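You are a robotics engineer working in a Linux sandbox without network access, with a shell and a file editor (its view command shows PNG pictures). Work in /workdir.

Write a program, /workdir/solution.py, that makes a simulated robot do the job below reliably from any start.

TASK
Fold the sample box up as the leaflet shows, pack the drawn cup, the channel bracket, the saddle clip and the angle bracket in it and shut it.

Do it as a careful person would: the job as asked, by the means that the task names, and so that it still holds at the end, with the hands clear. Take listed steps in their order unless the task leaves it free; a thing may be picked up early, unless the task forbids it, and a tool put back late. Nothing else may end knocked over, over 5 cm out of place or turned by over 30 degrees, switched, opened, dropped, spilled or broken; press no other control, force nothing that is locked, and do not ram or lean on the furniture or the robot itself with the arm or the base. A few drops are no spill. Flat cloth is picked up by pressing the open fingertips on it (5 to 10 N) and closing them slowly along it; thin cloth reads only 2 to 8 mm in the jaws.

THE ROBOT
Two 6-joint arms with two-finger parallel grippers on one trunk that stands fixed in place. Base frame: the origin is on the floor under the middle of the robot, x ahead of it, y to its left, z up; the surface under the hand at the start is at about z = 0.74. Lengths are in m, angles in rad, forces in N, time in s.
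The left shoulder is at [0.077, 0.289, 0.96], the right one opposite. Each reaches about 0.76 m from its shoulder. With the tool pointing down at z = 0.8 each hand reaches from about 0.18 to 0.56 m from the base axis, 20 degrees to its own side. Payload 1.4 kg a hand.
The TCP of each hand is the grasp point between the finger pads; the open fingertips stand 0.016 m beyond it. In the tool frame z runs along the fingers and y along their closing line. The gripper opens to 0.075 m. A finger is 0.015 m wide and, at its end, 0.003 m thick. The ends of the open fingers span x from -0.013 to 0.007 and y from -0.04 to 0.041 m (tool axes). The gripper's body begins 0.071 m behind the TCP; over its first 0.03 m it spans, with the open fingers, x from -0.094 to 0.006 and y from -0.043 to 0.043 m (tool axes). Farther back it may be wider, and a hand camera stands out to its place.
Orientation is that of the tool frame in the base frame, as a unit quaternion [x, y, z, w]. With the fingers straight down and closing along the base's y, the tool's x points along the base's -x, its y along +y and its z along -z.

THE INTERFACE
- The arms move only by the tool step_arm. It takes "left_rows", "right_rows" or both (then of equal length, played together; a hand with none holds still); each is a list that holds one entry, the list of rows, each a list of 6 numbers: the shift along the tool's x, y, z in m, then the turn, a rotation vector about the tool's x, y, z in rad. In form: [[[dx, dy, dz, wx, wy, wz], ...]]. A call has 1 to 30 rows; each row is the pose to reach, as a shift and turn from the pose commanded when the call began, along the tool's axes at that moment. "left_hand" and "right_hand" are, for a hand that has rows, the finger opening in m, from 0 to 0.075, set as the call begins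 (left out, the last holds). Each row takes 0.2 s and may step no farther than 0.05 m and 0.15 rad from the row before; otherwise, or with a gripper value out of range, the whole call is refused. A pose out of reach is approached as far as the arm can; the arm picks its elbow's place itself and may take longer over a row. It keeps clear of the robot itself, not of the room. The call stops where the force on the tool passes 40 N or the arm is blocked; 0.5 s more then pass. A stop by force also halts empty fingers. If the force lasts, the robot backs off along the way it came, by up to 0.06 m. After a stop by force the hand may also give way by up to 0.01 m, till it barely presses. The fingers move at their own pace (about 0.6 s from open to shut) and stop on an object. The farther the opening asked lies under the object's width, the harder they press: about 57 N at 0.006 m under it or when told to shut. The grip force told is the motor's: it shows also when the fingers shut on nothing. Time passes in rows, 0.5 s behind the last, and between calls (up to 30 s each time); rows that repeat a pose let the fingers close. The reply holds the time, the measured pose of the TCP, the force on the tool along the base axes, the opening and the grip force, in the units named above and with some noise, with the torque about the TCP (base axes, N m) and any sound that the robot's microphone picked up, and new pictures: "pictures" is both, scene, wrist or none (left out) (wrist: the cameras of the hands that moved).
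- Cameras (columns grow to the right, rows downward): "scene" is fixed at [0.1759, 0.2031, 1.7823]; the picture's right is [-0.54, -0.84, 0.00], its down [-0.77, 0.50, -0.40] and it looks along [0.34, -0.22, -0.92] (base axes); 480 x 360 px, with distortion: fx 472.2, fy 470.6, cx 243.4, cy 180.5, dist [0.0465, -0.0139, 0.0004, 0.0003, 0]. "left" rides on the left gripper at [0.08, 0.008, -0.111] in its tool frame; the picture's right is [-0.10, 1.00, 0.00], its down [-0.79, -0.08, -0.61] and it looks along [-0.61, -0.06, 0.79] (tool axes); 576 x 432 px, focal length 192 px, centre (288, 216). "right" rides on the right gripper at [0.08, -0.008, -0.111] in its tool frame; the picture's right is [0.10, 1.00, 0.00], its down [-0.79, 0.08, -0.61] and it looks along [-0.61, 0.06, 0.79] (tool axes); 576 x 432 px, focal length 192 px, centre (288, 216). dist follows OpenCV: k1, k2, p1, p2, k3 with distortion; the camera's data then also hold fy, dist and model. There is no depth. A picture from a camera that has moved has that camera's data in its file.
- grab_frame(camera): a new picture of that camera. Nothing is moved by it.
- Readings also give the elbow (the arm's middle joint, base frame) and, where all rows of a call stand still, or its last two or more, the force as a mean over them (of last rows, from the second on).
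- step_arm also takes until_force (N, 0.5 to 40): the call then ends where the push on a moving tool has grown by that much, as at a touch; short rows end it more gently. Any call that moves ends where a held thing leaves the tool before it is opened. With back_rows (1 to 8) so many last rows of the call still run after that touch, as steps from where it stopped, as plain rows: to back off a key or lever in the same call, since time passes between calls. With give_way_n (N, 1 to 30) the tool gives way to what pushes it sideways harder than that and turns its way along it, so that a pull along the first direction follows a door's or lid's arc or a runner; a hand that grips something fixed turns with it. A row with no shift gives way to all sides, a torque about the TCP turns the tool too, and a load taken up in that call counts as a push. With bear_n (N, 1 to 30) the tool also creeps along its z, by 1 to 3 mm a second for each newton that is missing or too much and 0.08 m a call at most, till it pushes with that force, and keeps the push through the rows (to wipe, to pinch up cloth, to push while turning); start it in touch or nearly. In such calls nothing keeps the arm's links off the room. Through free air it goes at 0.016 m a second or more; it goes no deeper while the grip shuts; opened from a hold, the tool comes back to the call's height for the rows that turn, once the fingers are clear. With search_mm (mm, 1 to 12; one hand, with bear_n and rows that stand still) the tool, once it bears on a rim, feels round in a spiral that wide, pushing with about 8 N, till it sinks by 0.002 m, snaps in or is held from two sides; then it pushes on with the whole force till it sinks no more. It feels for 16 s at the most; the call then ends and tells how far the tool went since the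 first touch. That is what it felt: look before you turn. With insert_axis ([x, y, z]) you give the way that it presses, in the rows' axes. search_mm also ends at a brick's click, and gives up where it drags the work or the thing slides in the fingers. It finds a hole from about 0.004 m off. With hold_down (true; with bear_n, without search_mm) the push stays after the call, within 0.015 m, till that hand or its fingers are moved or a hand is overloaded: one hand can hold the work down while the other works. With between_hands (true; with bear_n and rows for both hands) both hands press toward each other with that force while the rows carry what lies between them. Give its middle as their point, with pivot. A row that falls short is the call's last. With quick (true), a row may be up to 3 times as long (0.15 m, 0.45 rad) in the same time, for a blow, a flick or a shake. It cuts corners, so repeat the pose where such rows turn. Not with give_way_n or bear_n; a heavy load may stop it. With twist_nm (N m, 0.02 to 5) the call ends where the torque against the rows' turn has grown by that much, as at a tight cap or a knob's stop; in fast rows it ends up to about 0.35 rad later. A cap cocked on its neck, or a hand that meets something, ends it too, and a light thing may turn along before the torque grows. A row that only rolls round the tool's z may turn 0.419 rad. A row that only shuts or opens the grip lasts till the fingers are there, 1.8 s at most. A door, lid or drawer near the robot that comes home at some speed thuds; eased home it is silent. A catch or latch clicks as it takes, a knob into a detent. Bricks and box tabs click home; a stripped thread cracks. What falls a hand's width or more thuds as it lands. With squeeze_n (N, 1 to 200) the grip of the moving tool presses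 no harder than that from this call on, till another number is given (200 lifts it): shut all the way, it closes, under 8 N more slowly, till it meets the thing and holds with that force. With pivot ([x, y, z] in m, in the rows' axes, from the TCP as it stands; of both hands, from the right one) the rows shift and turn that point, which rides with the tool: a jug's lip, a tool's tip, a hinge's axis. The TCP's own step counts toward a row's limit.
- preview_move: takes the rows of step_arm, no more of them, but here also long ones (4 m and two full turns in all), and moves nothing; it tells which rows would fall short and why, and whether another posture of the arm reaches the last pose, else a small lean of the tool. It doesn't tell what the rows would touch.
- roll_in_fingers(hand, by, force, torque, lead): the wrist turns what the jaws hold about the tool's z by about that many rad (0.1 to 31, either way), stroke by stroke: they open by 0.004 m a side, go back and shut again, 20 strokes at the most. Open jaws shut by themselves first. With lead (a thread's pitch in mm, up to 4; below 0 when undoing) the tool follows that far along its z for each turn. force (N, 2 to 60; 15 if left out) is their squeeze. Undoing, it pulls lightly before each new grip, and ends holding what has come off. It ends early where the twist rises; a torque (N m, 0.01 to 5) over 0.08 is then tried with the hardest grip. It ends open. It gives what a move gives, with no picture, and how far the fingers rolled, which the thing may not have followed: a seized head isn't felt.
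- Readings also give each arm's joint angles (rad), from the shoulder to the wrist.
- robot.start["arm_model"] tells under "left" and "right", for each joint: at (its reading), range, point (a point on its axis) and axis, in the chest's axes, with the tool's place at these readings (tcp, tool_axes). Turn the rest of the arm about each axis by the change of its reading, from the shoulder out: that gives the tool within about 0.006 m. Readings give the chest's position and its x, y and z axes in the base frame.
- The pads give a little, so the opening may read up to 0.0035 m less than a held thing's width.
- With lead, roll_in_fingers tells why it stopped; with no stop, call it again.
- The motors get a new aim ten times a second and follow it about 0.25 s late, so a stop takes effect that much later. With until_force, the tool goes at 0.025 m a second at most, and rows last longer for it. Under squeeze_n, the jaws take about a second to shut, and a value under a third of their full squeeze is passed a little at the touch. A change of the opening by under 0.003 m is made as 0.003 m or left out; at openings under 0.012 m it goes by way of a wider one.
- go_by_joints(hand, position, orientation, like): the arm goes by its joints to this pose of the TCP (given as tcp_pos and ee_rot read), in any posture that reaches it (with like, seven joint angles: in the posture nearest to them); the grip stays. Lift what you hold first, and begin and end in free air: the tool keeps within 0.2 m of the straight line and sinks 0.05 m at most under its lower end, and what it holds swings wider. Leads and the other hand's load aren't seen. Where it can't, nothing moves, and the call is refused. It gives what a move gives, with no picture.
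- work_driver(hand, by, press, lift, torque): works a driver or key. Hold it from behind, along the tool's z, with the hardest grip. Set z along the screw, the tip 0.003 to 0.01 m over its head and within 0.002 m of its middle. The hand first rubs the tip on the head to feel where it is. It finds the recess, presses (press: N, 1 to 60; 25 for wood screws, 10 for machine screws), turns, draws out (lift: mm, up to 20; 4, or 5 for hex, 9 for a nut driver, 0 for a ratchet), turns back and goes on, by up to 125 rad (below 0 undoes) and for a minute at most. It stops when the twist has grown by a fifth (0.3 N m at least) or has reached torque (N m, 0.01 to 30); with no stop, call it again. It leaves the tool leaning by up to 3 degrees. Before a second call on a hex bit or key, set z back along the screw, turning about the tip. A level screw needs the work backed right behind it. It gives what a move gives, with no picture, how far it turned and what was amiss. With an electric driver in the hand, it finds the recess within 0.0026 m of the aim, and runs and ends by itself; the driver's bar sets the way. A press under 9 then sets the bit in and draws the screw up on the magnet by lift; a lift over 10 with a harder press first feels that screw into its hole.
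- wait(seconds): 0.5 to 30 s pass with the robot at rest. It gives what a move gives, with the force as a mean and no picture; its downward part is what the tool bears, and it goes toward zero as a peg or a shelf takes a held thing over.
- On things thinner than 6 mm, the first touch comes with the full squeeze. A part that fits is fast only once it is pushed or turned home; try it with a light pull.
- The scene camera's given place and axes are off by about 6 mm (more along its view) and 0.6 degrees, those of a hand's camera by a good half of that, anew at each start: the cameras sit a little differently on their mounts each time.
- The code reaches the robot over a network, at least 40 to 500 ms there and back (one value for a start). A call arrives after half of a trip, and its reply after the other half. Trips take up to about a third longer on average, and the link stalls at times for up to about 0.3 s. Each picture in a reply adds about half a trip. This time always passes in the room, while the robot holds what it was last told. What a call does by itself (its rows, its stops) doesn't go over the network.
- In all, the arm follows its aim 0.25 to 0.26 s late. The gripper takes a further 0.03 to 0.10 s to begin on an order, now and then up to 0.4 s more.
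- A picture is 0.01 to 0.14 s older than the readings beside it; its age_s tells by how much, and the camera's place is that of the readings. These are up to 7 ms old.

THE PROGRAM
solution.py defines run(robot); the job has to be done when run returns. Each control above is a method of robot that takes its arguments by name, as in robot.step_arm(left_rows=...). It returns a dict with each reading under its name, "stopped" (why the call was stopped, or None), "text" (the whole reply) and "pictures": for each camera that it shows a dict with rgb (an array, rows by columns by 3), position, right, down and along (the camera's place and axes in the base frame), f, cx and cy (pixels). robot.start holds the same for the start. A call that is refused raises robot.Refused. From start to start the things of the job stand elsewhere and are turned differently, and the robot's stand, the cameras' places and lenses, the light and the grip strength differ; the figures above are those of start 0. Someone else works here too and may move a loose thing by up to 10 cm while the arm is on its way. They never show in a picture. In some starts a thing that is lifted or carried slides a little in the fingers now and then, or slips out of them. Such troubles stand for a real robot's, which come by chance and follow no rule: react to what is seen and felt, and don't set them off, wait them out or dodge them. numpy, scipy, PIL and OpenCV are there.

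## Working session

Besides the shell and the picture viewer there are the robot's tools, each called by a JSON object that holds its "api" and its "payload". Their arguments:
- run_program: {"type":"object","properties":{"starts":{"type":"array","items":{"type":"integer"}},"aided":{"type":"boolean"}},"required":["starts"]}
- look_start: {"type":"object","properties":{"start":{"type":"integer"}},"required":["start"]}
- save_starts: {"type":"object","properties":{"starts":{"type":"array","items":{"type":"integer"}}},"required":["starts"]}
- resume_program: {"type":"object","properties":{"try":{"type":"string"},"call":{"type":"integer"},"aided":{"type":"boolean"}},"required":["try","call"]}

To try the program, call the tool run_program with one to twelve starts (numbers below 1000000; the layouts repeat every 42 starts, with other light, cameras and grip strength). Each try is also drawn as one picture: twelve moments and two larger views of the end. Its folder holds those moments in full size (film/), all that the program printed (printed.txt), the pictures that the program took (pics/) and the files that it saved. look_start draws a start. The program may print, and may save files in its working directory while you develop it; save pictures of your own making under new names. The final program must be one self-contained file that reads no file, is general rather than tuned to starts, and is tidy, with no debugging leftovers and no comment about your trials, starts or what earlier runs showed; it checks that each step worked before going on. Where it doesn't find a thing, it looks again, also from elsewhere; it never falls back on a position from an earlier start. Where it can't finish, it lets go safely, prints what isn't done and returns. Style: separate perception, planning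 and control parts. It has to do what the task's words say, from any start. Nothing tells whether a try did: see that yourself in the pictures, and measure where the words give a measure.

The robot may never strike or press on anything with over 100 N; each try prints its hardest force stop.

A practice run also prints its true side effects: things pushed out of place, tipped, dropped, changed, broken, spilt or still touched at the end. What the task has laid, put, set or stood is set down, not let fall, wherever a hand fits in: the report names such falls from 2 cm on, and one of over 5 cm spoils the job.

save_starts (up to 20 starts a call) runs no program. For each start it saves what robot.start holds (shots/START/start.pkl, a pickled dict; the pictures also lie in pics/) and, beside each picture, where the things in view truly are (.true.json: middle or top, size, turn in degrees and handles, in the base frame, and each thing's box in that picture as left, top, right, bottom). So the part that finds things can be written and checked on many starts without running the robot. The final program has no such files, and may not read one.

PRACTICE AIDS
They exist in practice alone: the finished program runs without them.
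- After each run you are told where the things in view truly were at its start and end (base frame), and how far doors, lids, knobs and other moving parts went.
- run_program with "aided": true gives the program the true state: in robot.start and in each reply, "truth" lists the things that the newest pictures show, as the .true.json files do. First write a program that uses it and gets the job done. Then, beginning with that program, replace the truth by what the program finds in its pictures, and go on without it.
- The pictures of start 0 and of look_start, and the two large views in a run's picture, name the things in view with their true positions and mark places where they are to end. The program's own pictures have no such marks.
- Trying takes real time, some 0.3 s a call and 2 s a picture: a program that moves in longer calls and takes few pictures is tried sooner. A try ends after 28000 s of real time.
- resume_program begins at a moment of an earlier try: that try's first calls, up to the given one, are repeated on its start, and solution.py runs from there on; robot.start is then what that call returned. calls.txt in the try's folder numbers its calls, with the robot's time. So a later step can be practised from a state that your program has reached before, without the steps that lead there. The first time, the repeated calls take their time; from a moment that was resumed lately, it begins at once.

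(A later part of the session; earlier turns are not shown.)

```bash
cd /workdir; cat src/s9a_moves.py
```

```text
# ======================================================================================== control: moves on card and parts

class Crease:
    """A crease as a hand works on it: a point of it, the way out over the flat panel, and the way along it to the hand's camera."""
    SITES = {'inner': ((-12, -139.4), (0, -1), (-1, 0), 46.6, 0), 'front': ((-5, -81.6), (0, -1), (-1, 0), 51, 0),
             'back': ((-15, 81.6), (0, 1), (-1, 0), 51.1, 12), 'flap': ((-12, 285.7), (0, 1), (-1, 0), 42.8, 0)}
    for end, s in ENDS.items():
        SITES.update({end + ' side': ((s * 86.6, -55), (s, 0), (0, -1), 51, 10), end + ' wing': ((s * 82.1, 249), (s, 0), (0, 1), 42.9, 12),
                      end + ' front ear': ((s * 86.6, -78.2), (s, 0), (0, -1), 51, 0), end + ' back ear': ((s * 86.6, 78.2), (s, 0), (0, 1), 51, 0)})

    def __init__(self, box, name):
        origin, outward, along, self.length, self.lean = self.SITES[name]
        self.origin, self.outward, self.along = box.at(*origin, 1.5), box.way(*outward, 0), box.way(*along, 0)

    def way(self, angle):
        return self.outward * np.cos(rad(angle)) + UP * np.sin(rad(angle))

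    def at(self, reach, angle=0, height=0):
        return self.origin + (self.way(angle) * reach + UP * height) / 1000

    def polar(self, place):
        """The angle and the reach of a place, as at() takes them."""
        out, up = (place - self.origin) @ self.outward, (place - self.origin) @ UP
        return 90 - np.degrees(np.arctan2(out, up)), 1000 * np.hypot(out, up)

    def tool(self, tilt):
        return frame(-self.way(90 + tilt) * np.cos(rad(self.lean)) - self.along * np.sin(rad(self.lean)), self.along)

    def fingertip(self, gap, outer):
        """The lowest corner of the finger on the panel's side of the hand, or of the other one."""
        return np.array([0.004 * (self.lean > 0), np.sign(self.tool(0)[:, 1] @ self.outward) * (gap if outer else -gap) / 2, TIP[2]])

    def beyond(self, wall, bend, reach):
        """A place on the outer face of the panel that follows this crease's wall, when the two are bent against each other."""
        return self.at(self.length, wall) + (reach * self.way(wall + bend) + 1.5 * self.way(wall + bend - 90)) / 1000

    def on_inner(self, wall, bend, reach):
        """The same for the inner wall, which follows the front wall by way of the rim."""
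        return self.beyond(wall, bend, reach) + 0.0068 * self.way(wall + bend / 2)


def press(arm, p, R, force):
    """Comes down on a place and bears on it."""
    arm.move((p + 0.01 * UP, R))
    arm.settle()
    arm.move((p, R), (p, R, force), step=0.008, hold=1)


def drag(rig, strokes):
    """Presses both hands' closed fingertips on the flat blank and takes it along."""
    down = -9 * UP
    rig.move({arm: [(start + 0.02 * UP, R), (start, R), (start, R, down)] for arm, (start, _, R) in strokes.items()}, step=0.01, hold=1)
    pulls = {arm: down + 5 * unit(end - start) for arm, (start, end, _) in strokes.items()}
    rig.move({arm: [(start, R, pulls[arm]), (end, R, pulls[arm])] for arm, (start, end, R) in strokes.items()}, step=0.012, hold=1)
    ends = {arm: (np.r_[arm.pose()[0][:2], end[2]], R) for arm, (_, end, R) in strokes.items()}
    rig.move({arm: [(p, R, down), (p, R), (p + 0.06 * UP, R)] for arm, (p, R) in ends.items()})


def wall_pose(box, name, height=0):
    """The pose for pinching the front wall or the far side from above."""
    return box.at(*{'front': (0, -78.2), 'far side': (86.6, -10)}[name], 36 + height), Crease(box, name).tool(0)


def slide(arm, box, name, goal):
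    """Pinches a standing wall and slides the box to the goal by it."""
    arm.move(wall_pose(box, name, 40), wall_pose(box, name), gap=0.035, step=0.015)
    arm.settle()
    arm.move(gap=0.0, squeeze_n=30, hold=6)
    arm.move(*[wall_pose(box.towards(goal, share), name) for share in np.linspace(0, 1, 5)], step=0.015, turn=0.05, hold=1)
    arm.settle()
    arm.move(gap=0.035, squeeze_n=200, hold=2)
    arm.rise(0.06)


def stroke(arm, crease, angle, behind, tilt):
    """One fingertip holds the card down behind the crease; the other hooks the flat panel's cut edge, and the hand tips it up.

    Tells whether the edge stayed on the finger.
    """
    gap = min(FULL_GAP, (crease.length + behind + 7) / 1000)
    p, level, tipped, force = crease.at(-behind, 0, 1.5), crease.tool(tilt), crease.tool(angle), -24 * UP
    arm.use_point(crease.fingertip(gap, outer=False))
    arm.move((p + 0.02 * UP, level), gap=gap)
    arm.anchor()
    press(arm, p, level, force)
    arm.move(gap=0.02, squeeze_n=16, hold=5)
    arm.point = crease.fingertip(max(arm.opening, gap - 0.01), outer=False)
    arm.move((p, tipped, force), turn=0.05, hold=8)
    hooked = arm.opening > 0.036
    arm.move((p, tipped), (p + 0.007 * UP, tipped), (p + 0.03 * UP, tipped), gap=gap, step=0.012)
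    return hooked


def loosen(arm, crease, angles, behind):
    """Strokes a flat panel up to each of the angles, after which its edge stays clear of the table."""
    for angle in angles:
        if not any(stroke(arm, crease, angle, behind, tilt) for tilt in (-3.2, -4.8, -2)):
            raise Trouble('the finger slips off the edge of the card')


def push_over(arm, crease, start, top):
    """Gets a fingertip under a raised panel's edge and pushes it far past upright, so that it springs back to about upright."""
    gap, R, length = (crease.length + 8) / 1000, crease.tool(0), crease.length
    height = length * np.sin(rad(start))

    def tip(angle):
        depth = np.clip(height - 4, 0 if angle < 60 else 10, 12)
        return (crease.at(length, angle, -depth) if angle < 90 else crease.at(length - depth, angle)) + 0.0015 * crease.way(angle - 90)

    arm.use_point(crease.fingertip(gap, outer=True))
    arm.move((crease.at(length + 6, 0, 15 + height), R), gap=gap, squeeze_n=200)
    arm.move((tip(start) + 0.006 * crease.outward, R), step=0.01)
    arm.settle()
    onward = 0.0
    for i, angle in enumerate([start, *np.arange(start + 10, 76, 12)]):
        onward += 2.5 * (i == 1)
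        arm.move((tip(angle), R, onward * crease.way(angle + 90) - np.interp(angle, (20, 70), (7, 2)) * crease.way(angle)), step=0.006)
        onward = np.clip(onward + 0.8 * arm.lack(crease.way(angle + 90))[0] * (i > 0), 0, 8)
    onward, inward, radius, aim, dwell = max(onward, 3), 2.0, length - 10, None, 0
    for _ in range(20):
        now, reach = crease.polar(arm.pose()[0])
        dwell += now > top - 3 or dwell > 0
        if dwell > 4:
            break
        onward = np.clip(onward + (0 if aim is None else np.clip(0.25 * (aim - now), -2, 1.8)), 0, 15)
        inward, aim = np.clip(inward + 0.3 * (reach - radius), -5, 5), min(now + 12, top)
        arm.move((crease.at(radius, aim), R, onward * crease.way(now + 96) - inward * crease.way(now)), step=0.006, hold=3 * (dwell > 0))
    arm.move(*[(tip(angle) + 0.006 * crease.way(angle - 90), R) for angle in np.arange(top, 65, -12)], step=0.012)
    arm.rise(0.03)


def ear_pose(box, name, angle, side=88, height=0, turn=None):
    """The pose for pinching an ear from above. The hand is turned to suit the ear's fold, or else by turn."""
    crease, s = Crease(box, name), ENDS[name.split()[0]]

    def way(fold):
        return crease.along * np.cos(rad(fold)) + crease.way(side + 90) * np.sin(rad(fold))

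    return crease.at(30 + height, side) + way(angle) * (0.0315 + 0.0035 * s), frame(-crease.way(88), s * way(angle if turn is None else turn))


def ear_range(arm, box, name):
    """The first and the last fold at which the wrist can follow an ear."""
    within = [angle for angle in range(int(max(0, box.folds[name])), 151, 2) if arm.slack(*ear_pose(box, name, angle)) > 0.02]
    if len(within) < 10:
        raise Trouble(f'the {name} is out of reach')
    return within[0], within[-1]


def turn_ear(arm, box, name):
    """Pinches an ear and turns it far in, so that it springs back to about square."""
    now, side = box.folds[name], box.folds[name.split()[0] + ' side']
    first, last = ear_range(arm, box, name)
    arm.move(ear_pose(box, name, now, side, 35, first), gap=0.04, squeeze_n=200)
    arm.move(ear_pose(box, name, now, side, 0, first), step=0.015)
    arm.move(ear_pose(box, name, first, side), gap=0.0, hold=3)
    arm.move(*[ear_pose(box, name, angle) for angle in np.linspace(first, last, 21)], turn=0.14)
    arm.rig.wait(5)
    arm.move(*[ear_pose(box, name, angle) for angle in np.linspace(last, 95, 8)], turn=0.14)
    arm.move(gap=0.024, hold=1)
    arm.move(ear_pose(box, name, 95, height=45))


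class FrontLift:
    """Lifts the front wall by the inner wall's edge with the outer fingertip. Folds are (wall, bend of the inner wall against it)."""
    GAP, TILT = 0.06, -10

    def __init__(self, arm, box, depth):
        self.arm, self.crease = arm, Crease(box, 'front')
        self.R, self.start = self.crease.tool(self.TILT), (box.folds['front'], box.folds['rim'] + box.folds['inner'])
        self.depth = min(depth, self.edge(*self.start)[2] - TABLE - 0.0015)

    def edge(self, wall, bend):
        return self.crease.on_inner(wall, bend, 46.6)

    def tip(self, wall, bend):
        if wall + bend < 90 + self.TILT:
            return self.edge(wall, bend) - self.depth * self.crease.way(90 + self.TILT)
        return self.crease.on_inner(wall, bend, 46.6 - 1000 * self.depth)

    def lift(self, *stages):
        arm, crease, way = self.arm, self.crease, [np.array(self.start)]
        arm.use_point(crease.fingertip(self.GAP, outer=True))
        arm.move((self.edge(*self.start) + 0.012 * crease.outward + 0.025 * UP, self.R), gap=self.GAP, squeeze_n=200)
        arm.move((self.tip(*self.start) + 0.007 * crease.outward, self.R), step=0.01)
        arm.settle()
        for stage in stages:
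            way += list(np.linspace(way[-1], stage, 2 + int(abs(sum(stage) - sum(way[-1])) / 16))[1:])
        onward = inward = 0.0
        for i, folds in enumerate(way + way[-1:]):
            low = sum(folds) < 45
            out = unit(self.edge(*folds) - crease.origin) if low else crease.way(sum(folds))
            ahead = np.cross(np.cross(crease.outward, UP), out)
            onward, inward = onward + 1.2 * (i == 1), 4.5 if low else inward
            arm.move((self.tip(*folds), self.R, onward * ahead - inward * out), step=0.006)
            more = (arm.lack(ahead)[0] * (i > 0), 0) if low else arm.lack(ahead, -out)
            onward, inward = np.clip(onward + 0.8 * more[0], 0, 9), np.clip(inward + 0.8 * more[1], -6, 8)

    def begin(self):
        """A first lift, after which the edge stands high enough for a deeper hold."""
        self.lift((35, 35))
        self.arm.rig.wait(3)
        self.arm.move(*[(self.tip(angle, angle) + 0.008 * self.crease.way(2 * angle - 90), self.R) for angle in np.linspace(35, 16, 6)], step=0.015)
        self.arm.move((self.arm.goal[0] + 0.04 * UP + 0.02 * self.crease.outward, self.R))

    def crease_rim(self):
        """Stands the wall up, then bends the inner wall over with a push close to the rim, so that the wall's top crease gives too."""
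        self.lift((55, 25), (88, 22))
        arm, crease, top = self.arm, self.crease, self.crease.at(51, 90)
        force, aim = 3.0, None
        for _ in range(12):
            lever = arm.pose()[0] - top
            now = np.degrees(np.arctan2(-lever @ crease.outward, lever[2]))
            if now > 88:
                break
            if aim is not None:
                force = np.clip(force + (2 if now < aim - 12 else 0.7 if now < aim - 6 else -0.7 if now > aim + 3 else 0), 0, 16)
            aim = min(max(now, 0) + 18, 95)
            arm.move((top + 0.019 * crease.way(90 + aim), self.R, force * crease.way(171 + aim)), step=0.006, hold=1)
        arm.rig.wait(3)
        arm.move(*[(arm.goal[0] + up * UP + out * crease.outward, self.R) for up, out in ((0.01, 0), (0.03, 0.02), (0.05, 0.07))], step=0.012)


def roll_over(arm, box):
    """The inner fingertip pushes the inner wall over and down while the outer one backs the front wall; then both pinch them flat."""
    crease, wall, bend = Crease(box, 'front'), box.folds['front'], box.folds['rim'] + box.folds['inner']
    leant, upright = crease.tool(-12), crease.tool(0)
    arm.use_point(crease.fingertip(0.036, outer=False))
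    p = crease.on_inner(wall, bend, 24) + 0.015 * crease.way(wall + bend - 90)
    arm.move((p + 0.03 * UP, leant), (p, leant), gap=0.036, squeeze_n=200, step=0.015)
    arm.move(*[(crease.on_inner(*folds, 24), leant) for folds in ((wall, bend), (wall / 2 + 45, bend + 10), (90, max(bend + 20, 75)))], step=0.008)
    arm.use_point(crease.fingertip(0.036, outer=True))
    force = 2.0
    for height, gap in ((56, None), (48, None), (40, None), (32, None), (24, None), (24, None), (20, 0.026), (20, 0.016)):
        arm.point = crease.fingertip(gap or 0.036, outer=True)
        arm.move((crease.at(1.5, 0, height), upright, -force * UP - crease.outward), gap=gap, step=0.005, hold=2 if gap else 0)
        force = np.clip(force + 0.8 * arm.lack(-UP)[0], 0, 22)
    arm.use_point(TIP)
    p = crease.at(-3.4, 0, 18)
    arm.move((p, upright, -force * UP), gap=0.0, hold=6)
    arm.move((p, upright, -15 * UP), hold=3)
    arm.move((p, upright), gap=0.03, hold=1)
    arm.rise(0.07)


def press_rim(arm, box):
    """Pushes the rim down, harder and harder, until the tabs click."""
    p, R, clicks = box.at(0, -77.5, 54), box.tool((0, 0, -1), (-1, 0, 0)), arm.rig.clicks
    arm.move((p + 0.03 * UP, R), gap=0.0, squeeze_n=200, hold=1)
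    press(arm, p, R, -10 * UP)
    for force in (18, 25, 30):
        arm.move((p, R, -force * UP), hold=5)
        if arm.rig.clicks > clicks + 1:
            break
    arm.rise(0.04)


def wing_pose(box, angle, back=0):
    """The pose for pinching the near wing while the lid and the back wall stand at this angle."""
    crease = Crease(box, 'back')
    R = frame(-crease.way(90 + 0.2 * angle), crease.way(0.2 * angle))
    return crease.at(128, angle) + 0.063 * crease.along + 0.028 * crease.way(angle + 90) - R[:, 2] * back / 1000, R


def lift_by_wing(arm, box):
    """Swings the lid up by its wing, which turns between the fingers, so that it stays raised."""
    start = lid_slope(box)
    arm.move(wing_pose(box, start, 40), gap=0.035, squeeze_n=12)
    arm.move(wing_pose(box, start), step=0.015)
    arm.move(gap=0.0, hold=6)
    arm.move(*[wing_pose(box, angle) for angle in np.linspace(start, 80, 13)], step=0.02)
    arm.rig.wait(5)
    arm.move(*[wing_pose(box, angle) for angle in np.linspace(80, 44, 6)], step=0.02)
    arm.move(gap=0.03, squeeze_n=200, hold=2)
    arm.move(wing_pose(box, 44, 85))


def lid_slope(box):
    """How steeply the lid's far edge stands over the back wall's foot."""
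    return box.folds['back'] + 0.75 * box.folds['lid']


def sweep_pose(box, wall, bend):
    """The pose in which the outer fingertip bears on the lid from behind."""
    crease = Crease(box, 'back')
    if wall + bend < 85:
        return crease.beyond(wall, bend, 153) + 0.001 * crease.outward - 0.016 * crease.way(85), crease.tool(-5)
    return crease.beyond(wall, bend, 137), crease.tool(-5)


def sweep_folds(box, last):
    """The back wall's and the lid's folds on the way up from how they stand now."""
    start = np.array([box.folds['back'], box.folds['lid']])
    return [*np.linspace(start, (90, 0), 2 + int(max(90 - sum(start), 0) / 13)), *np.linspace((90, 0), (90, last), 4)[1:]]


def sweep(arm, box, last):
    """Pushes the lid up from behind until the back wall stands and the lid leans in by the last angle."""
    crease, folds = Crease(box, 'back'), sweep_folds(box, last)
    p, R = sweep_pose(box, *folds[0])
    arm.move((p + 0.016 * crease.outward + 0.04 * UP, R), (p + 0.012 * crease.outward - 0.005 * UP, R), step=0.015)
    for wall, bend in folds:
        arm.move((*sweep_pose(box, wall, bend), crease.way(wall + bend + 90) - 2 * crease.way(wall + bend) * (wall + bend < 50)), step=0.012, hold=1)


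def ease_back(arm, box, last):
    """After a sweep: lets the lid and the back wall spring back against the fingertip, and lifts off."""
    outward = Crease(box, 'back').outward
    poses = [sweep_pose(box, *folds) for folds in ((90, last), (90, 0), (70, 8), (50, 8), (40, 6))]
    arm.move(*[(p + 0.008 * outward, R) for p, R in poses], step=0.015)
    arm.move((arm.goal[0] + 0.015 * outward + 0.04 * UP, arm.goal[1]), (arm.goal[0] + 0.015 * outward + 0.1 * UP, arm.goal[1]))


def straddle_pose(box, bend):
    """The open hand across the hinge: the outer fingertip backs the back wall, the other one lies on the lid and keeps it at this fold."""
    wall, lid = np.array([83.6, 38.6]), np.array([-np.sin(rad(bend)), np.cos(rad(bend))])
    hinge = np.array([81.6, 52.6]) + 1.5 * lid[::-1] * (1, -1) - wall
    across = hinge + lid * (np.sqrt((hinge @ lid) ** 2 - hinge @ hinge + 70 ** 2) - hinge @ lid)
    return box.at(0, *wall), box.tool((0, -across[1], across[0]), (-1, 0, 0))


def straddle(arm, box):
    """After a sweep: slides the hand down to the hinge without letting the lid go."""
    p, R = straddle_pose(box, 50)
    arm.move((arm.goal[0], R))
    arm.move(*[(p + box.way(0, back, up), R) for back, up in ((0.012, 0.022), (0.014, 0), (0.002, 0))], step=0.015)
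    arm.move((*straddle_pose(box, 62), -2 * UP), turn=0.06)


def tuck_pose(box, bend, reach, tilt, force=(0, 0, 0), height=0):
    """A place on the lid for the front hand's inner fingertip, with the force to push with."""
    crease = Crease(box, 'back')
    return crease.beyond(90, bend, reach) + height / 1000 * UP, crease.tool(tilt), box.way(*force)


def tuck_in(arm, backing, box):
    """One fingertip presses the lid down while the other bends the flap in, until the flap has entered; then the lid goes flat."""
    crease, p, R = Crease(box, 'back'), *straddle_pose(box, 42)
    arm.move(tuck_pose(box, 52, 138, 0), tuck_pose(box, 60, 138, 0, (0, 0, -0.5)), tuck_pose(box, 66, 136, 0, (0, 0, -1)), step=0.012)
    for bend, reach, tilt, pull, down in ((66, 116, 0, 0.5, 1), (66, 100, 0, 2, 1.5), (66, 87, 0, 4, 2), (71, 87, 4, 4, 2), (76, 87, 8, 4, 2.5), (80, 87, 11, 3, 2.5)):
        arm.rig.move({arm: [tuck_pose(box, bend, reach, tilt, (0, pull, -down))], backing: [(p, R, box.way(0, -0.9 * pull, 0))]}, step=0.008, hold=1)
    arm.point = crease.fingertip(FULL_GAP, outer=True)
    arm.rig.move({arm: [tuck_pose(box, 80, 88, 8, (0, 0, -2.5))], backing: [(p, R)]}, gaps={arm: FULL_GAP}, hold=2)
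    arm.move(tuck_pose(box, 84, 90, 0, (0, 0, -3)), tuck_pose(box, 90, 90, -8, (0, 0, -4)), hold=2)
    arm.move(tuck_pose(box, 90, 92, -8, height=20), tuck_pose(box, 90, 108, 0, height=65), step=0.015)
    backing.move((p + box.way(0, 0.05, 0.05), R), (p + box.way(0, 0.1, 0.1), R))


def take(grip):
    """Closes on a part and lifts it just clear. Tells whether the fingers hold something of its width."""
    arm = grip.arm
    arm.move(grip.pose(grip.part, 0.026), gap=grip.gap)
    arm.settle()
    arm.move(grip.pose(grip.part), step=0.01)
    arm.settle()
    arm.move(gap=0.0, squeeze_n=30, hold=7)
    if not -0.005 < arm.opening - grip.width < 0.005:
        arm.move(gap=grip.gap, hold=2)
        arm.rise(0.04)
        return False
    arm.move(grip.pose(grip.part, 0.012), step=0.008)
    return True


def set_down(grip, target):
    """Lowers the held part until it stands, lets go and rises."""
    arm = grip.arm
    press(arm, *grip.pose(target), -1.5 * UP)
    arm.move(grip.pose(target), gap=grip.width + 0.011, hold=3)
    arm.move(grip.pose(target, 0.025), step=0.01)
```

```bash
cd /workdir; cat src/s9b_job.py
```

```text
# ======================================================================================== the job

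# Where a closed hand holds the box down: place, the fingers' way, the camera's side and the force, all in the box's axes.
HOLDS = {'base': ((-13, 40, 3), (0.1, -0.85, -1), (-1, 0, 0), (0, 0, -28)),
         'back of the base': ((-10, 64, 3), (0.05, -0.85, -1), (-1, 0, 0), (0, 0, -28)),
         'lid': ((-13, 150, 3), (0.27, 0.92, -1), (-1, -0.13, 0), (0, 0, -25)),
         'lid further out': ((-13, 166, 3), (0.27, 0.85, -1), (-1, -0.13, 0), (0, 0, -25)),
         'rim': ((0, -76, 54), (0.2, 0.75, -1), (-1, 0.4, 0), (0, 0, -20)),
         'rim, leaning back': ((35, -76, 55), (0.2, 1.2, -1), (-1, 0, 0), (0, 5, -20))}
FRONT_FOLDS = {('front',): np.arange(0, 97, 6), ('rim', 'inner'): np.arange(0, 97, 6)}
LID_FOLDS = {('back',): np.arange(0, 97, 6), ('lid',): np.arange(-6, 97, 6)}


class Job:
    """The steps. Each first looks how things stand, does what is left to do, and ends only when it has seen the result."""

    def __init__(self, robot):
        self.calibration = Calibration()
        self.rig = Rig(robot, self.calibration)
        self.eyes, self.room, self.arms = Eyes(self.rig), Room(), list(self.rig.arms.values())
        self.holds = {}

    def steps(self):
        return [('find the blank and the parts', self.survey), ('make room', self.make_room),
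                ('fold up the sides', self.fold_sides), ('turn in the front ears', self.fold_front_ears),
                ('roll and lock the front wall', self.fold_front), ('turn in the back ears', self.fold_back_ears),
                ('fold the wings and the flap', self.fold_lid_edges), ('raise the back wall', self.raise_back),
                ('pack the parts', self.pack), ('shut the lid', self.shut)]

    def work(self):
        steps = self.steps()
        while steps and self.attempt(*steps[0]):
            steps.pop(0)
        self.let_go()
        print('Not done: ' + ', '.join(title for title, _ in steps) + '.' if steps else 'The box is folded, packed and shut.')

    def attempt(self, title, step):
        for _ in range(4):
            try:
                step()
                return True
            except (Trouble, self.rig.robot.Refused) as trouble:
                print(f'Trying to {title}: {trouble}')
                self.let_go()
        return False

    @property
    def box(self):
        return self.room.box

    @property
    def lid_arm(self):
        return self.rig.arms['left' if self.box.mirror > 0 else 'right']

    @property
    def front_arm(self):
        return self.lid_arm.other

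    # ---- moving about

    def travel(self, arm, p, R, gap=None, point=TIP, load=None):
        if self.holds.pop(arm.hand, None):
            arm.rise(0.02)
        arm.use_point(point)
        arm.wobble = np.zeros(6)
        arm.move(*route(arm, p, R, self.room, arm.opening if gap is None else max(arm.opening, gap), load), gap=gap)
        arm.anchor()

    def rest(self, *arms):
        for arm in sorted(arms, key=lambda arm: -SIDE[arm.hand] * arm.goal[0][1]):
            p, R = rest_pose(arm.hand)
            if np.linalg.norm(arm.goal[0] - p) > 0.001:
                self.travel(arm, p, R)

    def let_go(self):
        """Opens the fingers a little, backs both hands off the work and takes them aside."""
        self.holds.clear()
        for _ in range(3):
            try:
                for arm in sorted(self.arms, key=lambda arm: -arm.goal[0][2]):
                    arm.use_point(TIP)
                    p, R = arm.pose()
                    arm.move((p, R), gap=min(FULL_GAP, arm.opening + 0.01), squeeze_n=200, hold=2)
                    arm.move((p + np.clip(TABLE + 0.2 - p[2], 0, 0.07) * unit(UP - R[:, 2]), R), step=0.015)
                self.rest(*self.arms)
                return
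            except (Stopped, self.rig.robot.Refused):
                continue

    def hold(self, arm, name):
        """Holds the box down with this arm, having taken the other one aside."""
        place, z, x, force = HOLDS[name]
        if self.holds.get(arm.hand) == name:
            return
        self.rest(arm.other)
        self.approach(arm, lambda box: (box.at(*place) + 0.04 * UP, box.tool(z, x)), gap=0.0)
        arm.move(gap=0.0, squeeze_n=200)
        press(arm, self.box.at(*place), self.box.tool(z, x), self.box.way(*force))
        self.holds[arm.hand] = name

    # ---- looking at the box

    def look(self, arm, *searches):
        """Updates the box, and the arm's place against it, from that arm's camera; searches for it if it has been moved."""
        views = [self.eyes.view(arm.hand)]
        box = track_box(views, self.box, self.calibration, searches)
        quality, amount = box_quality(views, box)
        if quality < 0.6 or amount < 25:
            views += [self.eyes.view(camera) for camera in ('scene', arm.other.hand) if camera not in self.holds]
            moved = search_box(views, box, 0.14, box.yaw + rad(np.arange(-45, 46, 3)))
            box = max((track_box(views, guess, self.calibration, searches) for guess in (self.box, moved)), key=lambda guess: box_score(views, guess))
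            box = track_box(views, box, self.calibration, searches)
            if max(box_quality(seen, box)[0] for seen in (views, views[:1])) < 0.45:
                raise Trouble('the box does not look as it should')
        self.room.move_box(box)
        arm.wobble = views[0].wobble

    def approach(self, arm, pose_for, *searches, gap=None, point=TIP):
        """Goes to a pose that depends on the box and looks from there; follows if the box is elsewhere."""
        for _ in range(3):
            before = self.box
            self.travel(arm, *pose_for(before), gap, point)
            self.look(arm, *searches)
            if np.linalg.norm(self.box.middle - before.middle) < 0.015:
                return
            if self.holds:
                raise Trouble('the box has slipped')
        raise Trouble('the box does not stay in its place')

    def survey(self):
        """Finds the blank, calibrates arms and cameras on it, and maps the table and the parts."""
        self.rest(*self.arms)
        self.calibration.values[:] = 0
        views = [self.eyes.view(camera) for camera in ('scene', *SIDE)]
        box = search_box(views, Box((0.42, 0), 0, 1), 0.3, rad(np.arange(-180, 180, 5)))
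        if np.cos(box.yaw) < 0:
            box = Box(box.middle, wrap(box.yaw + np.pi), -1)
        kept = []
        for arm in self.arms:
            for p, R in survey_poses(arm.hand, box):
                if arm.slack(p, R) > -0.1:
                    self.travel(arm, p, R)
                    views.append(self.eyes.view(arm.hand))
                    if register(views[-1], box, self.calibration):
                        kept.append(views[-1])
                        box = fit_box(kept, box, self.calibration, (3, 3), shift=0.03, wobble=0.002, calibrate=True)
            self.rest(arm)
        views.append(self.eyes.view('scene'))
        kept += [view for view in (views[0], views[-1]) if register(view, box, self.calibration)]
        if min(sum(view.camera == hand for view in kept) for hand in SIDE) < 5:
            raise Trouble('the blank is not seen well enough')
        box = fit_box(kept, box, self.calibration, (3, 3, 3), shift=0.03, wobble=0.002, calibrate=True)
        if max(abs(view.wobble).max() for view in kept) > 0.012:
            raise Trouble('the blank has moved while it was measured')
        for view in views:
            self.calibration.place(view)
        table = Table(views, box)
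        self.room.table, self.room.box = table, box
        self.room.parts = find_parts(views, SHAPES, likely_places(views, table))

    def bring_box(self, work):
        """Takes the box to the station for a stage of the work, unless it is there: by a wall if one stands."""
        arm = self.front_arm
        for _ in range(10):
            goal = station(self.box, self.room.table, work)
            if np.linalg.norm(goal.middle - self.box.middle) < 0.009 and abs(self.box.yaw) < rad(3):
                return
            wall = next((name for name in ('front', 'far side') if self.box.folds[name] > 75), None)
            if wall:
                self.rest(arm.other)
                self.approach(arm, lambda box: wall_pose(box, wall, 60), gap=0.035)
                slide(arm, self.box, wall, goal)
                self.room.move_box(self.box.towards(goal, 1))
            else:
                strokes, after = plan_drag(arm, self.lid_arm, self.room, goal)
                for dragger, (start, _, R) in strokes.items():
                    self.travel(dragger, start + 0.03 * UP, R, 0.0)
                drag(self.rig, strokes)
                self.room.move_box(after)
            self.look(arm)
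        raise Trouble('the box does not come to its place')

    # ---- parts

    def note_parts(self, views, near=None):
        """Updates the parts that the views show, near a place or anywhere. Gives their names."""
        places = [self.room.on_floor(place) for place in likely_places(views, self.room.table, near, 0.13)]
        known = self.room.parts
        names = [name for name in SHAPES if near is None or name not in known or np.linalg.norm(known[name].middle - near) < 0.2]
        found = find_parts(views, names, places, 0.45)
        known.update(found)
        return set(found)

    def search_parts(self):
        """Looks over the whole table for parts."""
        views = []
        for arm in self.arms:
            self.rest(arm.other)
            for x, y in ((0.35, 0.45), (0.6, 0.45), (0.6, 0.2), (0.38, 0.12)):
                self.travel(arm, *next(viewpoints(arm.hand, np.array([x, y * SIDE[arm.hand], TABLE]))))
                views.append(self.eyes.view(arm.hand))
        self.rest(*self.arms)
        self.note_parts(views + [self.eyes.view('scene')])

    def locate(self, name):
        """Makes sure where a part is by a close look; searches the table if it is not about where it was."""
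        for _ in range(3):
            if name in self.room.parts:
                place = self.room.parts[name].middle
                arm = min(self.arms, key=lambda arm: np.linalg.norm(place - shoulder(arm.hand)))
                self.rest(arm.other)
                for p, R in viewpoints(arm.hand, place):
                    self.travel(arm, p, R)
                    if name in self.note_parts([self.eyes.view(arm.hand)], place):
                        return
                del self.room.parts[name]
            self.search_parts()
        raise Trouble(f'the {name} is not to be found')

    def work_area(self):
        return swept_area(self.box, [station(self.box, self.room.table, work) for work in STATIONS])

    def park_places(self, name):
        area = self.work_area()
        return lambda arm: parking_places(arm, self.room.parts[name], self.room, area)

    def carry(self, name, places_for):
        """Takes a part to one of some places. Tells whether there was a way; the room then has the part where it was last seen."""
        for _ in range(5):
            plan = plan_carry(self.room.parts[name], self.arms, self.room, places_for)
            if plan is None:
                return False
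            grip, target = plan
            arm, (p, R) = grip.arm, grip.pose(grip.part, 0.035)
            if np.linalg.norm(arm.goal[0] - p) < 0.02 and np.linalg.norm(turn_between(arm.goal[1], R)) < 0.35 and _ > 0:
                break
            self.rest(arm.other)
            self.travel(arm, p, R, grip.gap)
            if name not in self.note_parts([self.eyes.view(arm.hand)], grip.part.middle):
                self.locate(name)
        if not take(grip):
            self.locate(name)
            return True
        del self.room.parts[name]
        try:
            self.travel(arm, *grip.pose(target, 0.02), load=grip.load())
            set_down(grip, target)
        except Stopped:
            self.room.parts[name] = Part(name, self.room.on_floor(arm.pose()[0]), 0)
            raise
        self.room.parts[name] = target
        self.travel(arm, *grip.pose(target, 0.07))
        if name not in self.note_parts([self.eyes.view(arm.hand)], target.middle):
            self.locate(name)
        return True

    def in_the_way(self, part):
        """Whether a part lies where the box has to go, or too far off to be taken from above."""
        far = min(np.linalg.norm((part.middle - shoulder(hand))[:2]) for hand in SIDE) > 0.48
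        return far or np.linalg.norm(self.work_area() - part.middle[:2], axis=1).min() < 0.052

    def make_room(self):
        for name in SHAPES:
            if name not in self.room.parts or self.room.parts[name].match < 0.55:
                self.locate(name)
        for _ in range(12):
            waiting = sorted(filter(self.in_the_way, self.room.parts.values()), key=lambda part: part.middle[0])
            if not waiting:
                return
            if not any(self.carry(part.name, self.park_places(part.name)) for part in waiting):
                break
        raise Trouble('a part cannot be moved aside')

    def pack(self):
        self.rest(*self.arms)
        for name in sorted(SHAPES, key=lambda name: name not in self.room.parts):
            for _ in range(6):
                if name not in self.room.parts:
                    self.locate(name)
                if well_packed(self.box, self.room.parts[name]):
                    break
                if not (self.carry(name, lambda arm: packing_places(arm, self.room.parts[name], self.room)) or self.carry(name, self.park_places(name))):
                    raise Trouble(f'there is no grip on the {name}')
            else:
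                raise Trouble(f'the {name} does not get into the box')

    # ---- folds

    def expect(self, folds):
        self.room.box = self.box.changed(folds=folds)

    def look_at_panel(self, arm, name):
        """Gives the fold of a side, a wing or the flap. A low one shows best from within, a standing one from above."""
        low = self.box.folds[name] < 40
        ears = [{(panel.name,): np.arange(-60, 100, 4)} for panel in PANELS if panel.parent == name and not low]
        self.approach(arm, lambda box: (Crease(box, name).at(-30 if low else 20, 0, 75), Crease(box, name).tool(0)),
                      {(name,): np.arange(0, 45 if low else 125, 4)}, *ears, gap=0.06)
        return self.box.folds[name]

    def start_panel(self, arm, name, behind):
        if self.box.folds[name] < 40 and self.look_at_panel(arm, name) < 8:
            self.expect({name: 12})
            loosen(arm, Crease(self.box, name), (16, 24), behind)

    def fold_up(self, arm, name, enough, top):
        """Pushes a started panel over until it stays at about the given fold at least."""
        for pushes in range(4):
            angle = self.look_at_panel(arm, name)
            if angle >= enough - 3 * max(pushes - 1, 0):
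                return
            if pushes and angle < 8:
                break
            top = min(top + (angle > 50) * (3 + enough - angle), 170)
            self.expect({name: enough + 5})
            push_over(arm, Crease(self.box, name), max(angle, 12), top)
        raise Trouble(f'the {name} does not stay up')

    def fold_sides(self):
        for name, work in (('far side', 'far side'), ('near side', 'walls')):
            if self.box.folds[name] < 76:
                self.bring_box(work)
                self.hold(self.lid_arm, 'back of the base')
                self.start_panel(self.front_arm, name, 16)
                self.fold_up(self.front_arm, name, 80, 145)

    def fold_ear(self, arm, name):
        side = name.split()[0] + ' side'
        for _ in range(4):
            self.approach(arm, lambda box: ear_pose(box, name, 45, height=55, turn=ear_range(arm, box.changed(folds={name: 0}), name)[0] + 30),
                          {(side,): np.arange(66, 110, 4)}, {(name,): np.arange(-60, 125, 3)}, gap=0.04)
            if self.box.folds[name] > 72:
                return
            box = self.box
            self.expect({name: 88})
            turn_ear(arm, box, name)
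        raise Trouble(f'the {name} does not stay in')

    def fold_front_ears(self):
        self.bring_box('walls')
        self.hold(self.lid_arm, 'back of the base')
        for end in ENDS:
            self.fold_ear(self.front_arm, end + ' front ear')

    def fold_front(self):
        arm, clicks, pressed = self.front_arm, self.rig.clicks, 0
        self.bring_box('walls')
        self.hold(self.lid_arm, 'base')
        for _ in range(9):
            self.approach(arm, lambda box: (box.at(-8, -135 + 0.5 * box.folds['front'], 75 + 0.4 * box.folds['front']), Crease(box, 'front').tool(0)), FRONT_FOLDS)
            box = self.box
            wall, bend = box.folds['front'], box.folds['rim'] + box.folds['inner']
            if wall > 78 and bend > 150:
                self.expect({'front': 90, 'rim': 90, 'inner': 90})
                if self.rig.clicks > clicks + 1 or pressed > 1:
                    return
                press_rim(arm, box)
                pressed += 1
            elif wall > 35 and bend > 35:
                self.expect({'front': 89, 'rim': 88, 'inner': 88})
                roll_over(arm, box)
            elif wall + bend > 22 and wall > 7:
                self.expect({'front': 52, 'rim': 30, 'inner': 20})
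                FrontLift(arm, box, 0.032).crease_rim()
            else:
                if 2 * wall + bend < 10:
                    loosen(arm, Crease(box, 'inner'), (22, 31), 15)
                    box = box.changed(folds={'front': 0, 'rim': 3, 'inner': 9})
                self.expect({'front': 15, 'rim': 8, 'inner': 12})
                FrontLift(arm, box, 0.014).begin()
        raise Trouble('the front wall does not lock')

    def fold_back_ears(self):
        self.bring_box('back ears')
        self.hold(self.front_arm, 'rim')
        for end in ENDS:
            self.fold_ear(self.lid_arm, end + ' back ear')

    def fold_lid_edges(self):
        self.bring_box('lid')
        self.rest(self.front_arm)
        for name in ('far wing', 'flap', 'near wing'):
            self.start_panel(self.lid_arm, name, 18)
        for name, holder, enough, top in (('near wing', 'lid', 93, 164), ('far wing', 'lid', 93, 164), ('flap', 'lid further out', 58, 113)):
            self.hold(self.front_arm, holder)
            self.fold_up(self.lid_arm, name, enough, top)

    def sweep_lid(self, last):
        """Raises the lid, first by its wing if it lies too low for a finger, and leaves the hand bearing on it."""
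        arm = self.lid_arm
        for _ in range(3):
            self.approach(arm, lambda box: wing_pose(box, lid_slope(box), 85), LID_FOLDS, gap=0.035)
            if lid_slope(self.box) > 17:
                p, R = sweep_pose(self.box, *sweep_folds(self.box, last)[0])
                self.travel(arm, p + self.box.way(0, 0.018, 0.06), R, 0.07, Crease(self.box, 'back').fingertip(0.07, outer=True))
                sweep(arm, self.box, last)
                return
            lift_by_wing(arm, self.box)
            self.expect({'back': 25, 'lid': 8})
        raise Trouble('the lid does not come up')

    def raise_back(self):
        self.bring_box('shut')
        self.hold(self.front_arm, 'rim, leaning back')
        self.sweep_lid(20)
        self.rig.wait(6)
        ease_back(self.lid_arm, self.box, 20)
        self.look(self.lid_arm, LID_FOLDS)
        if self.box.folds['back'] < 20:
            raise Trouble('the back wall does not stay raised')

    def shut(self):
        arm, backing = self.front_arm, self.lid_arm
        self.hold(arm, 'rim, leaning back')
        self.sweep_lid(46)
        self.expect({'back': 88, 'lid': 46})
        self.look(backing, {('back',): np.arange(76, 95, 3), ('lid',): np.arange(30, 66, 3)})
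        straddle(backing, self.box)
        self.expect({'back': 90, 'lid': 55})
        point = Crease(self.box, 'back').fingertip(0.06, outer=True)
        self.holds.clear()
        arm.rise(0.02)
        self.approach(arm, lambda box: tuck_pose(box, 52, 138, 0, height=45)[:2], {('lid',): np.arange(36, 76, 3)}, gap=0.06, point=point)
        tuck_in(arm, backing, self.box)
        self.expect({'back': 90, 'lid': 90, 'flap': 88, 'near wing': 92, 'far wing': 92})
        self.rest(backing)
        self.rig.wait(10)
        self.approach(arm, lambda box: (box.at(-60, -150, 130), box.tool((0, 0, -1), (-1, -0.6, 0))), LID_FOLDS)
        if min(self.box.folds['back'], self.box.folds['lid']) < 85:
            raise Trouble('the lid has not stayed shut')


def run(robot):
    Job(robot).work()
```

```bash
cd /workdir; cat src/s8_plan.py; cat src/s6_eyes.py
```

```text
# ======================================================================================== planning: paths

class Room:
    """All that is known to stand on the table."""

    def __init__(self):
        self.table, self.box, self.parts = None, None, {}

    def move_box(self, box):
        """Takes the box's new state; what it holds goes with it."""
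        for name, part in self.parts.items():
            if self.box.holds(part):
                self.parts[name] = Part(name, box.at(*self.box.local(part.middle)), part.yaw + box.yaw - self.box.yaw, part.match)
        self.box = box

    def on_floor(self, place):
        """The place on the table, or on the card where that lies flat."""
        depth = self.box.first_hit(np.r_[place[:2], TABLE + 0.008], -UP[None])[0][0]
        return np.r_[place[:2], TABLE + CARD * (depth < 1)]

    def gap_to(self, balls, without=None):
        """The room round spheres. The fingertips' small ones may touch the table."""
        bottom = balls[:, 2] - balls[:, 3] - TABLE
        if self.table is None:
            return bottom.min() - PART_HEIGHT
        low = balls[bottom < max(0.26, bottom.min() + 0.01)]
        others = np.vstack([self.table.tall] + [part.balls() for name, part in self.parts.items() if name != without])
        return min(bottom[balls[:, 3] > 0.0085].min(), self.box.gap_to(low), balls_apart(low, others))


def rest_pose(hand):
    return np.array([0.3, 0.42 * SIDE[hand], TABLE + 0.17]), frame((0.25, 0, -1), (-1, 0, 0))


def survey_poses(hand, box):
    """Poses from which a hand's camera sees the blank, spread so that they tell the joints' errors apart."""
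    middle, mirrored = np.clip(box.at(0, 70, 0), (0.33, -0.04, TABLE), (0.42, 0.04, TABLE)), np.array([1, SIDE[hand], 1])
    for shift, z, x in (((0.0, 0.12, 0.14), (0, 0, -1), (-1, 0, 0)),
                        ((0.0, 0.24, 0.13), (0, 0, -1), (-0.2, 1, 0)),
                        ((-0.02, 0.16, 0.08), (0.1, -0.7, -1), (0, 1, 0)),
                        ((0.04, 0.1, 0.09), (0, -1.1, -1), (-1, 0, 0)),
                        ((-0.04, 0.11, 0.07), (-0.25, 0, -1), (-1, 0, 0)),
                        ((-0.04, -0.02, 0.1), (0.1, 0, -1), (-1, -1.2, 0)),
                        ((-0.03, 0.13, 0.1), (0.2, 0.45, -1), (-1, 0, 0)),
                        ((-0.06, 0.06, 0.13), (0.45, -0.2, -1), (-1, 0, 0)),
                        ((0.03, 0.2, 0.22), (0.35, -0.1, -1), (-1, 0.6, 0))):
        yield middle + shift * mirrored, frame(z * mirrored, x * mirrored)


def viewpoints(hand, place):
    """Poses from which a hand's camera sees a place on the table, each from another side."""
    out = (place - shoulder(hand)) * (1, 1, 0)
    spot = place - unit(out) * max(0.03, np.linalg.norm(out) - 0.46)
    for turn in (0, 0.9, -0.9):
        yield np.r_[spot[:2], TABLE + 0.09], frame(0.3 * unit(out) - UP, -rz(turn) @ out)


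def clearance(arm, p, R, room, gap, load=None, without=None):
    """The room that is left round an arm in a pose, beyond what the other arm and the trunk need. load: spheres in the tool's axes."""
    posture = Posture(arm.hand, np.clip(joints_for(arm.hand, p - R @ arm.point, R)[0], COMMAND_LOW, COMMAND_HIGH))
    balls = posture.balls(gap)
    if load is not None:
        balls = np.vstack([balls, np.c_[posture.p + load[:, :3] @ posture.R.T, load[:, 3]]])
    return min(room.gap_to(balls, without), balls_apart(balls, arm.other.balls()) - 0.015, trunk_gap(balls) - 0.005)


def route(arm, p, R, room, gap, load=None):
    """Waypoints that go over to p while the joints turn evenly, no higher than what is in the way demands."""
    p0, R0, _ = arm.goal
    q0, q1 = (joints_for(arm.hand, place - axes @ arm.point, axes)[0] for place, axes in ((p0, R0), (p, R)))
    shares = np.linspace(0, 1, 2 + int(max(np.linalg.norm(p - p0) / 0.03, abs(q1 - q0).max() / 0.09)))
    turning = [R0] + [Posture(arm.hand, q0 + (q1 - q0) * share).R for share in shares[1:-1]] + [R]
    places, heights = p0 + (p - p0) * shares[:, None], []
    for place, axes in zip(places, turning):
        merits = {}
        for height in np.arange(max(place[2], TABLE + 0.026), max(place[2] + 0.01, TABLE + 0.27), 0.016):
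            merits[height] = clearance(arm, np.r_[place[:2], height], axes, room, gap, load) - 0.02 * (height - place[2])
            if merits[height] > 0.012 - 0.02 * (height - place[2]):
                break
        heights.append(max(merits, key=merits.get))
    raised = np.where(np.array(heights) > places[:, 2], heights, 0)
    raised = np.maximum(raised, np.maximum(np.r_[raised[1:], 0], np.r_[0, raised[:-1]]))
    raised = np.minimum(np.maximum.accumulate(raised), np.maximum.accumulate(raised[::-1])[::-1])
    places[:, 2] = np.maximum(places[:, 2], raised)
    return [*zip(places, turning), (p, R)]


# ======================================================================================== planning: places for the box

# For each stage: the best x and y of the base's middle, the least x, the table needed before that middle, and how y gives way with x.
STATIONS = {'far side': (0.385, -0.05, 0.32, 0.079, -1.0), 'walls': (0.385, -0.05, 0.355, 0.079, -1.0), 'back ears': (0.385, -0.05, 0.355, 0.05, 2.5),
            'lid': (0.39, -0.15, 0.345, 0.079, 0.3), 'shut': (0.385, -0.02, 0.35, 0.055, 0.0)}


def station(box, table, work):
    """Where the box should stand for a stage of the work: in both arms' reach, off the leaflet, with table under what they press on."""
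    x, y, least, support, slant = STATIONS[work]
    goal = box.changed((x, y * box.mirror), 0.0)
    while goal.gap_to(table.tall) < 0.03 and goal.middle[0] > least:
        goal = goal.changed(goal.middle - (0.005, 0, 0))
    return goal.changed(goal.middle + max(0, support - table.inset(goal.middle)) * np.array([1, slant * box.mirror, 0]))


def swept_area(box, goals):
    """Points of the table that the card covers on its way to these places, one after the other."""
    points = []
    for goal in goals:
        points += [box.towards(goal, share).faces()[::3] for share in np.linspace(0, 1, 6)]
        box = goal
    return np.vstack(points)[:, :2]


def plan_drag(front_arm, lid_arm, room, goal):
    """A stroke of two hands pressed on the flat blank, which follows them only in part.

    Gives {arm: (start, end, axes)} and the box as it should lie afterwards.
    """
    box, follows, strokes = room.box, 0.65, {}
    share = min(1, 0.07 / max(np.linalg.norm(goal.at(0, y, 0) - box.at(0, y, 0)) for y in (-160, 240)))
    after = box.towards(goal, share)
    for arm, ys in ((front_arm, (-158, -110, -55)), (lid_arm, (245, 205, 165))):
        options = []
        for x, y, tilt, turn in itertools.product((0, -45, 45), ys, (0, -0.25, 0.25, 0.5, 0.8), (0, -0.7, 0.7)):
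            before, way = box.at(x, y, 3), (after.at(x, y, 3) - box.at(x, y, 3)) / follows
            ends = [before + way * (k - (1 - follows) / 2) for k in (0, 1)]
            out = unit((before - shoulder(arm.hand)) * (1, 1, 0))
            R = frame(tilt * out - UP, -rz(turn) @ out)
            merit = (min(0.25, *(arm.slack(p + height * UP, R) for p in ends for height in (0, 0.05))) - 0.1 * abs(tilt) - 0.03 * abs(turn)
                     + 10 * min(room.table.inset(np.array(ends)).min() - 0.03, 0) - 0.001 * abs(y - ys[0]) - 0.0005 * abs(x))
            options.append((merit, (*ends, R)))
        options = sorted(options, key=lambda option: -option[0])[:20]
        strokes[arm] = max(options, key=lambda option: option[0] + 20 * min(0, *(
            clearance(arm, p + 0.012 * UP, option[1][2], room, 0) - 0.008 for p in option[1][:2])))[1]
    return strokes, after


# ======================================================================================== planning: grips on the parts

class Grip:
    """A hand's hold on a part, which may fall short of the best point. Closing jaws turn the part by twist; part tells how it stands then."""

    def __init__(self, arm, part, point, angle, width, tilt, short, twist):
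        self.arm, self.width = arm, width
        self.part = Part(part.name, part.to_room(point) - rz(part.yaw + twist) @ point, part.yaw + twist)
        out = heading(angle + np.pi / 2)
        self.place = point + out * (0.006 * np.tan(tilt) - short) + UP * (0.0045 + 0.005 * abs(np.sin(tilt)))
        self.axes = frame(out * np.tan(tilt) - UP, -out)
        self.gap = min(FULL_GAP, width + 0.024 + 0.045 * abs(twist))
        self.effort = 0.25 * abs(tilt) + 0.5 * abs(twist) + 20 * short

    def pose(self, part, height=0.0):
        return part.to_room(self.place) + height * UP, rz(part.yaw) @ self.axes

    def load(self):
        """The part as spheres in the tool's axes."""
        p, R = self.pose(self.part)
        return np.c_[(self.part.balls()[:, :3] - p) @ R + TIP, self.part.balls()[:, 3]]


def grips_on(part, arms, room):
    """The grips that an arm reaches without touching anything else, the easiest first."""
    grips = []
    for arm, (rank, (point, angle, width)) in itertools.product(arms, enumerate(part.shape.grips)):
        round_part = part.shape.period < 1
        reaches = [(tilt, 0) for tilt in rad([0, -14, 12, 24, 33, 40, 45, 49])] + [(rad(49), 0.005 if round_part else 0.015)]
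        for flip, (tilt, short), twist in itertools.product((0, np.pi), reaches, rad([0] if round_part else [0, -15, 15, -30, 30])):
            grip = Grip(arm, part, point, angle + flip, width, tilt, short, twist)
            p, R = grip.pose(grip.part)
            slack = min(arm.slack(p, R), arm.slack(p + 0.025 * UP, R))
            grip.effort += (0.06 * rank * (not round_part) - min(slack, 0.25) + 0.02 * np.linalg.norm(turn_between(arm.goal[1], R))
                            + 0.3 * np.linalg.norm(p - shoulder(arm.hand)))
            if slack > 0.02:
                grips.append(grip)
    for least in (0.009, 0.002):
        for grip in sorted(grips, key=lambda grip: grip.effort)[:120]:
            if clearance(grip.arm, *grip.pose(grip.part), room, grip.gap, without=part.name) > least:
                yield grip


def best_place(grip, room, places):
    """Of some places, [(middle, bonus), ...], the one at which the grip sets the part down best, with the part turned to suit."""
    arm, best = grip.arm, (-np.inf, None)
    for (middle, bonus), turn in itertools.product(places, rad(np.arange(-180, 180, 15))):
        part = Part(grip.part.name, middle, grip.part.yaw + turn)
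        p, R = grip.pose(part)
        slack = min(arm.slack(p, R), arm.slack(p + 0.07 * UP, R) + 0.1)
        merit = bonus + min(slack, 0.25) - 0.02 * abs(turn) + 0.3
        if slack > 0.04 and merit > best[0]:
            room_left = clearance(arm, p, R, room, grip.width + 0.012, grip.load(), without=part.name)
            merit += 20 * min(room_left - 0.015, 0)
            if room_left > 0.002 and merit > best[0]:
                best = (merit, part)
    return best[1]


def plan_carry(part, arms, room, places_for):
    """A grip on the part and the part as that grip can set it down, or None. places_for gives the places that an arm may choose from."""
    for grip in itertools.islice(grips_on(part, arms, room), 12):
        target = best_place(grip, room, places_for(grip.arm))
        if target:
            return grip, target


def parking_places(arm, part, room, area):
    """Bare places within easy reach, beside the area that the box needs; the near and roomy ones first."""
    others = np.array([other.middle for other in room.parts.values() if other.name != part.name] + [2 * UP])
    places = []
    for x, y in itertools.product(np.arange(0.26, 0.52, 0.02), np.arange(0.24, 0.56, 0.02)):
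        place = np.array([x, y * SIDE[arm.hand], TABLE])
        spare = (room.table.inset(place) - 0.04, np.linalg.norm(area - place[:2], axis=1).min() - 0.06,
                 np.linalg.norm(others - place, axis=1).min() - 0.065, 0.45 - np.linalg.norm((place - shoulder(arm.hand))[:2]))
        if min(spare) > 0:
            places.append((place, 3 * np.minimum(spare, (0.05, 0.03, 0.035, 0.03)).sum() - 0.4 * np.linalg.norm(place - part.middle)))
    return sorted(places, key=lambda entry: -entry[1])[:10]


def packing_places(arm, part, room):
    """The box's free quarters, kept clear of where the wings and the flap come down; far ones on the arm's own side first."""
    box = room.box
    others = np.array([other.middle for other in room.parts.values() if other.name != part.name] + [2 * UP])
    places = [(box.at(x, y, 3), 0.002 * x + 0.004 * y * box.mirror * SIDE[arm.hand]) for x in (36, -36) for y in (-24, 35)]
    return [(place, bonus) for place, bonus in places if np.linalg.norm(others - place, axis=1).min() > 0.042]


def well_packed(box, part):
    x, y, _ = box.local(part.to_room(part.shape.corners)).T
    return abs(x).max() < 73 and -62 < y.min() and y.max() < 72


# ======================================================================================== perception: taking pictures

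class Eyes:
    """Takes pictures and gives them as views, placed by the calibration and with the robot masked out."""

    def __init__(self, rig):
        self.rig = rig
        self.samples = {camera: [shot['rgb']] for camera, shot in rig.reading['pictures'].items()}
        self.tints = {}

    def view(self, camera):
        shot = self.rig.call('grab_frame', camera=camera)['pictures'][camera]
        if camera in self.samples:
            self.samples[camera].append(shot['rgb'])
            self.tints[camera] = table_tint(self.samples[camera])
            if len(self.samples[camera]) > 3:
                del self.samples[camera]
        arms = self.rig.arms
        view = View(camera, shot, self.tints[camera], *((arms[camera].joints, arms[camera].drift) if camera in arms else ()))
        self.rig.calibration.place(view)
        view.mask(np.vstack([arm.balls()[:-len(CAMERA_BALLS) if hand == camera else None] for hand, arm in arms.items()]))
        return view


def register(view, box, calibration):
    """Finds the wobble with which a view from a badly known camera shows the flat blank where it lies. Tells whether it fits."""
    seen = search_box([view], box, 0.08, box.yaw + rad(np.arange(-12, 13, 3)))
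    turn = box.yaw - seen.yaw
    shift = box.middle + rz(turn) @ (view.eye - seen.middle) - view.eye
    by_wobble = calibration.place(view)[1] * np.array([1, 1, 1, 0.2, 0.2, 0.2])[:, None]
    view.wobble = np.linalg.solve(by_wobble.T @ by_wobble + 1e-4 * np.eye(6), by_wobble.T @ np.r_[shift, 0, 0, 0.2 * turn])
    fit_box([view], box, calibration, (20, 14, 9, 5, 3, 3), shift=1e-4, wobble=0.04)
    quality, amount = box_quality([view], box)
    return quality > 0.7 and amount > 40
```

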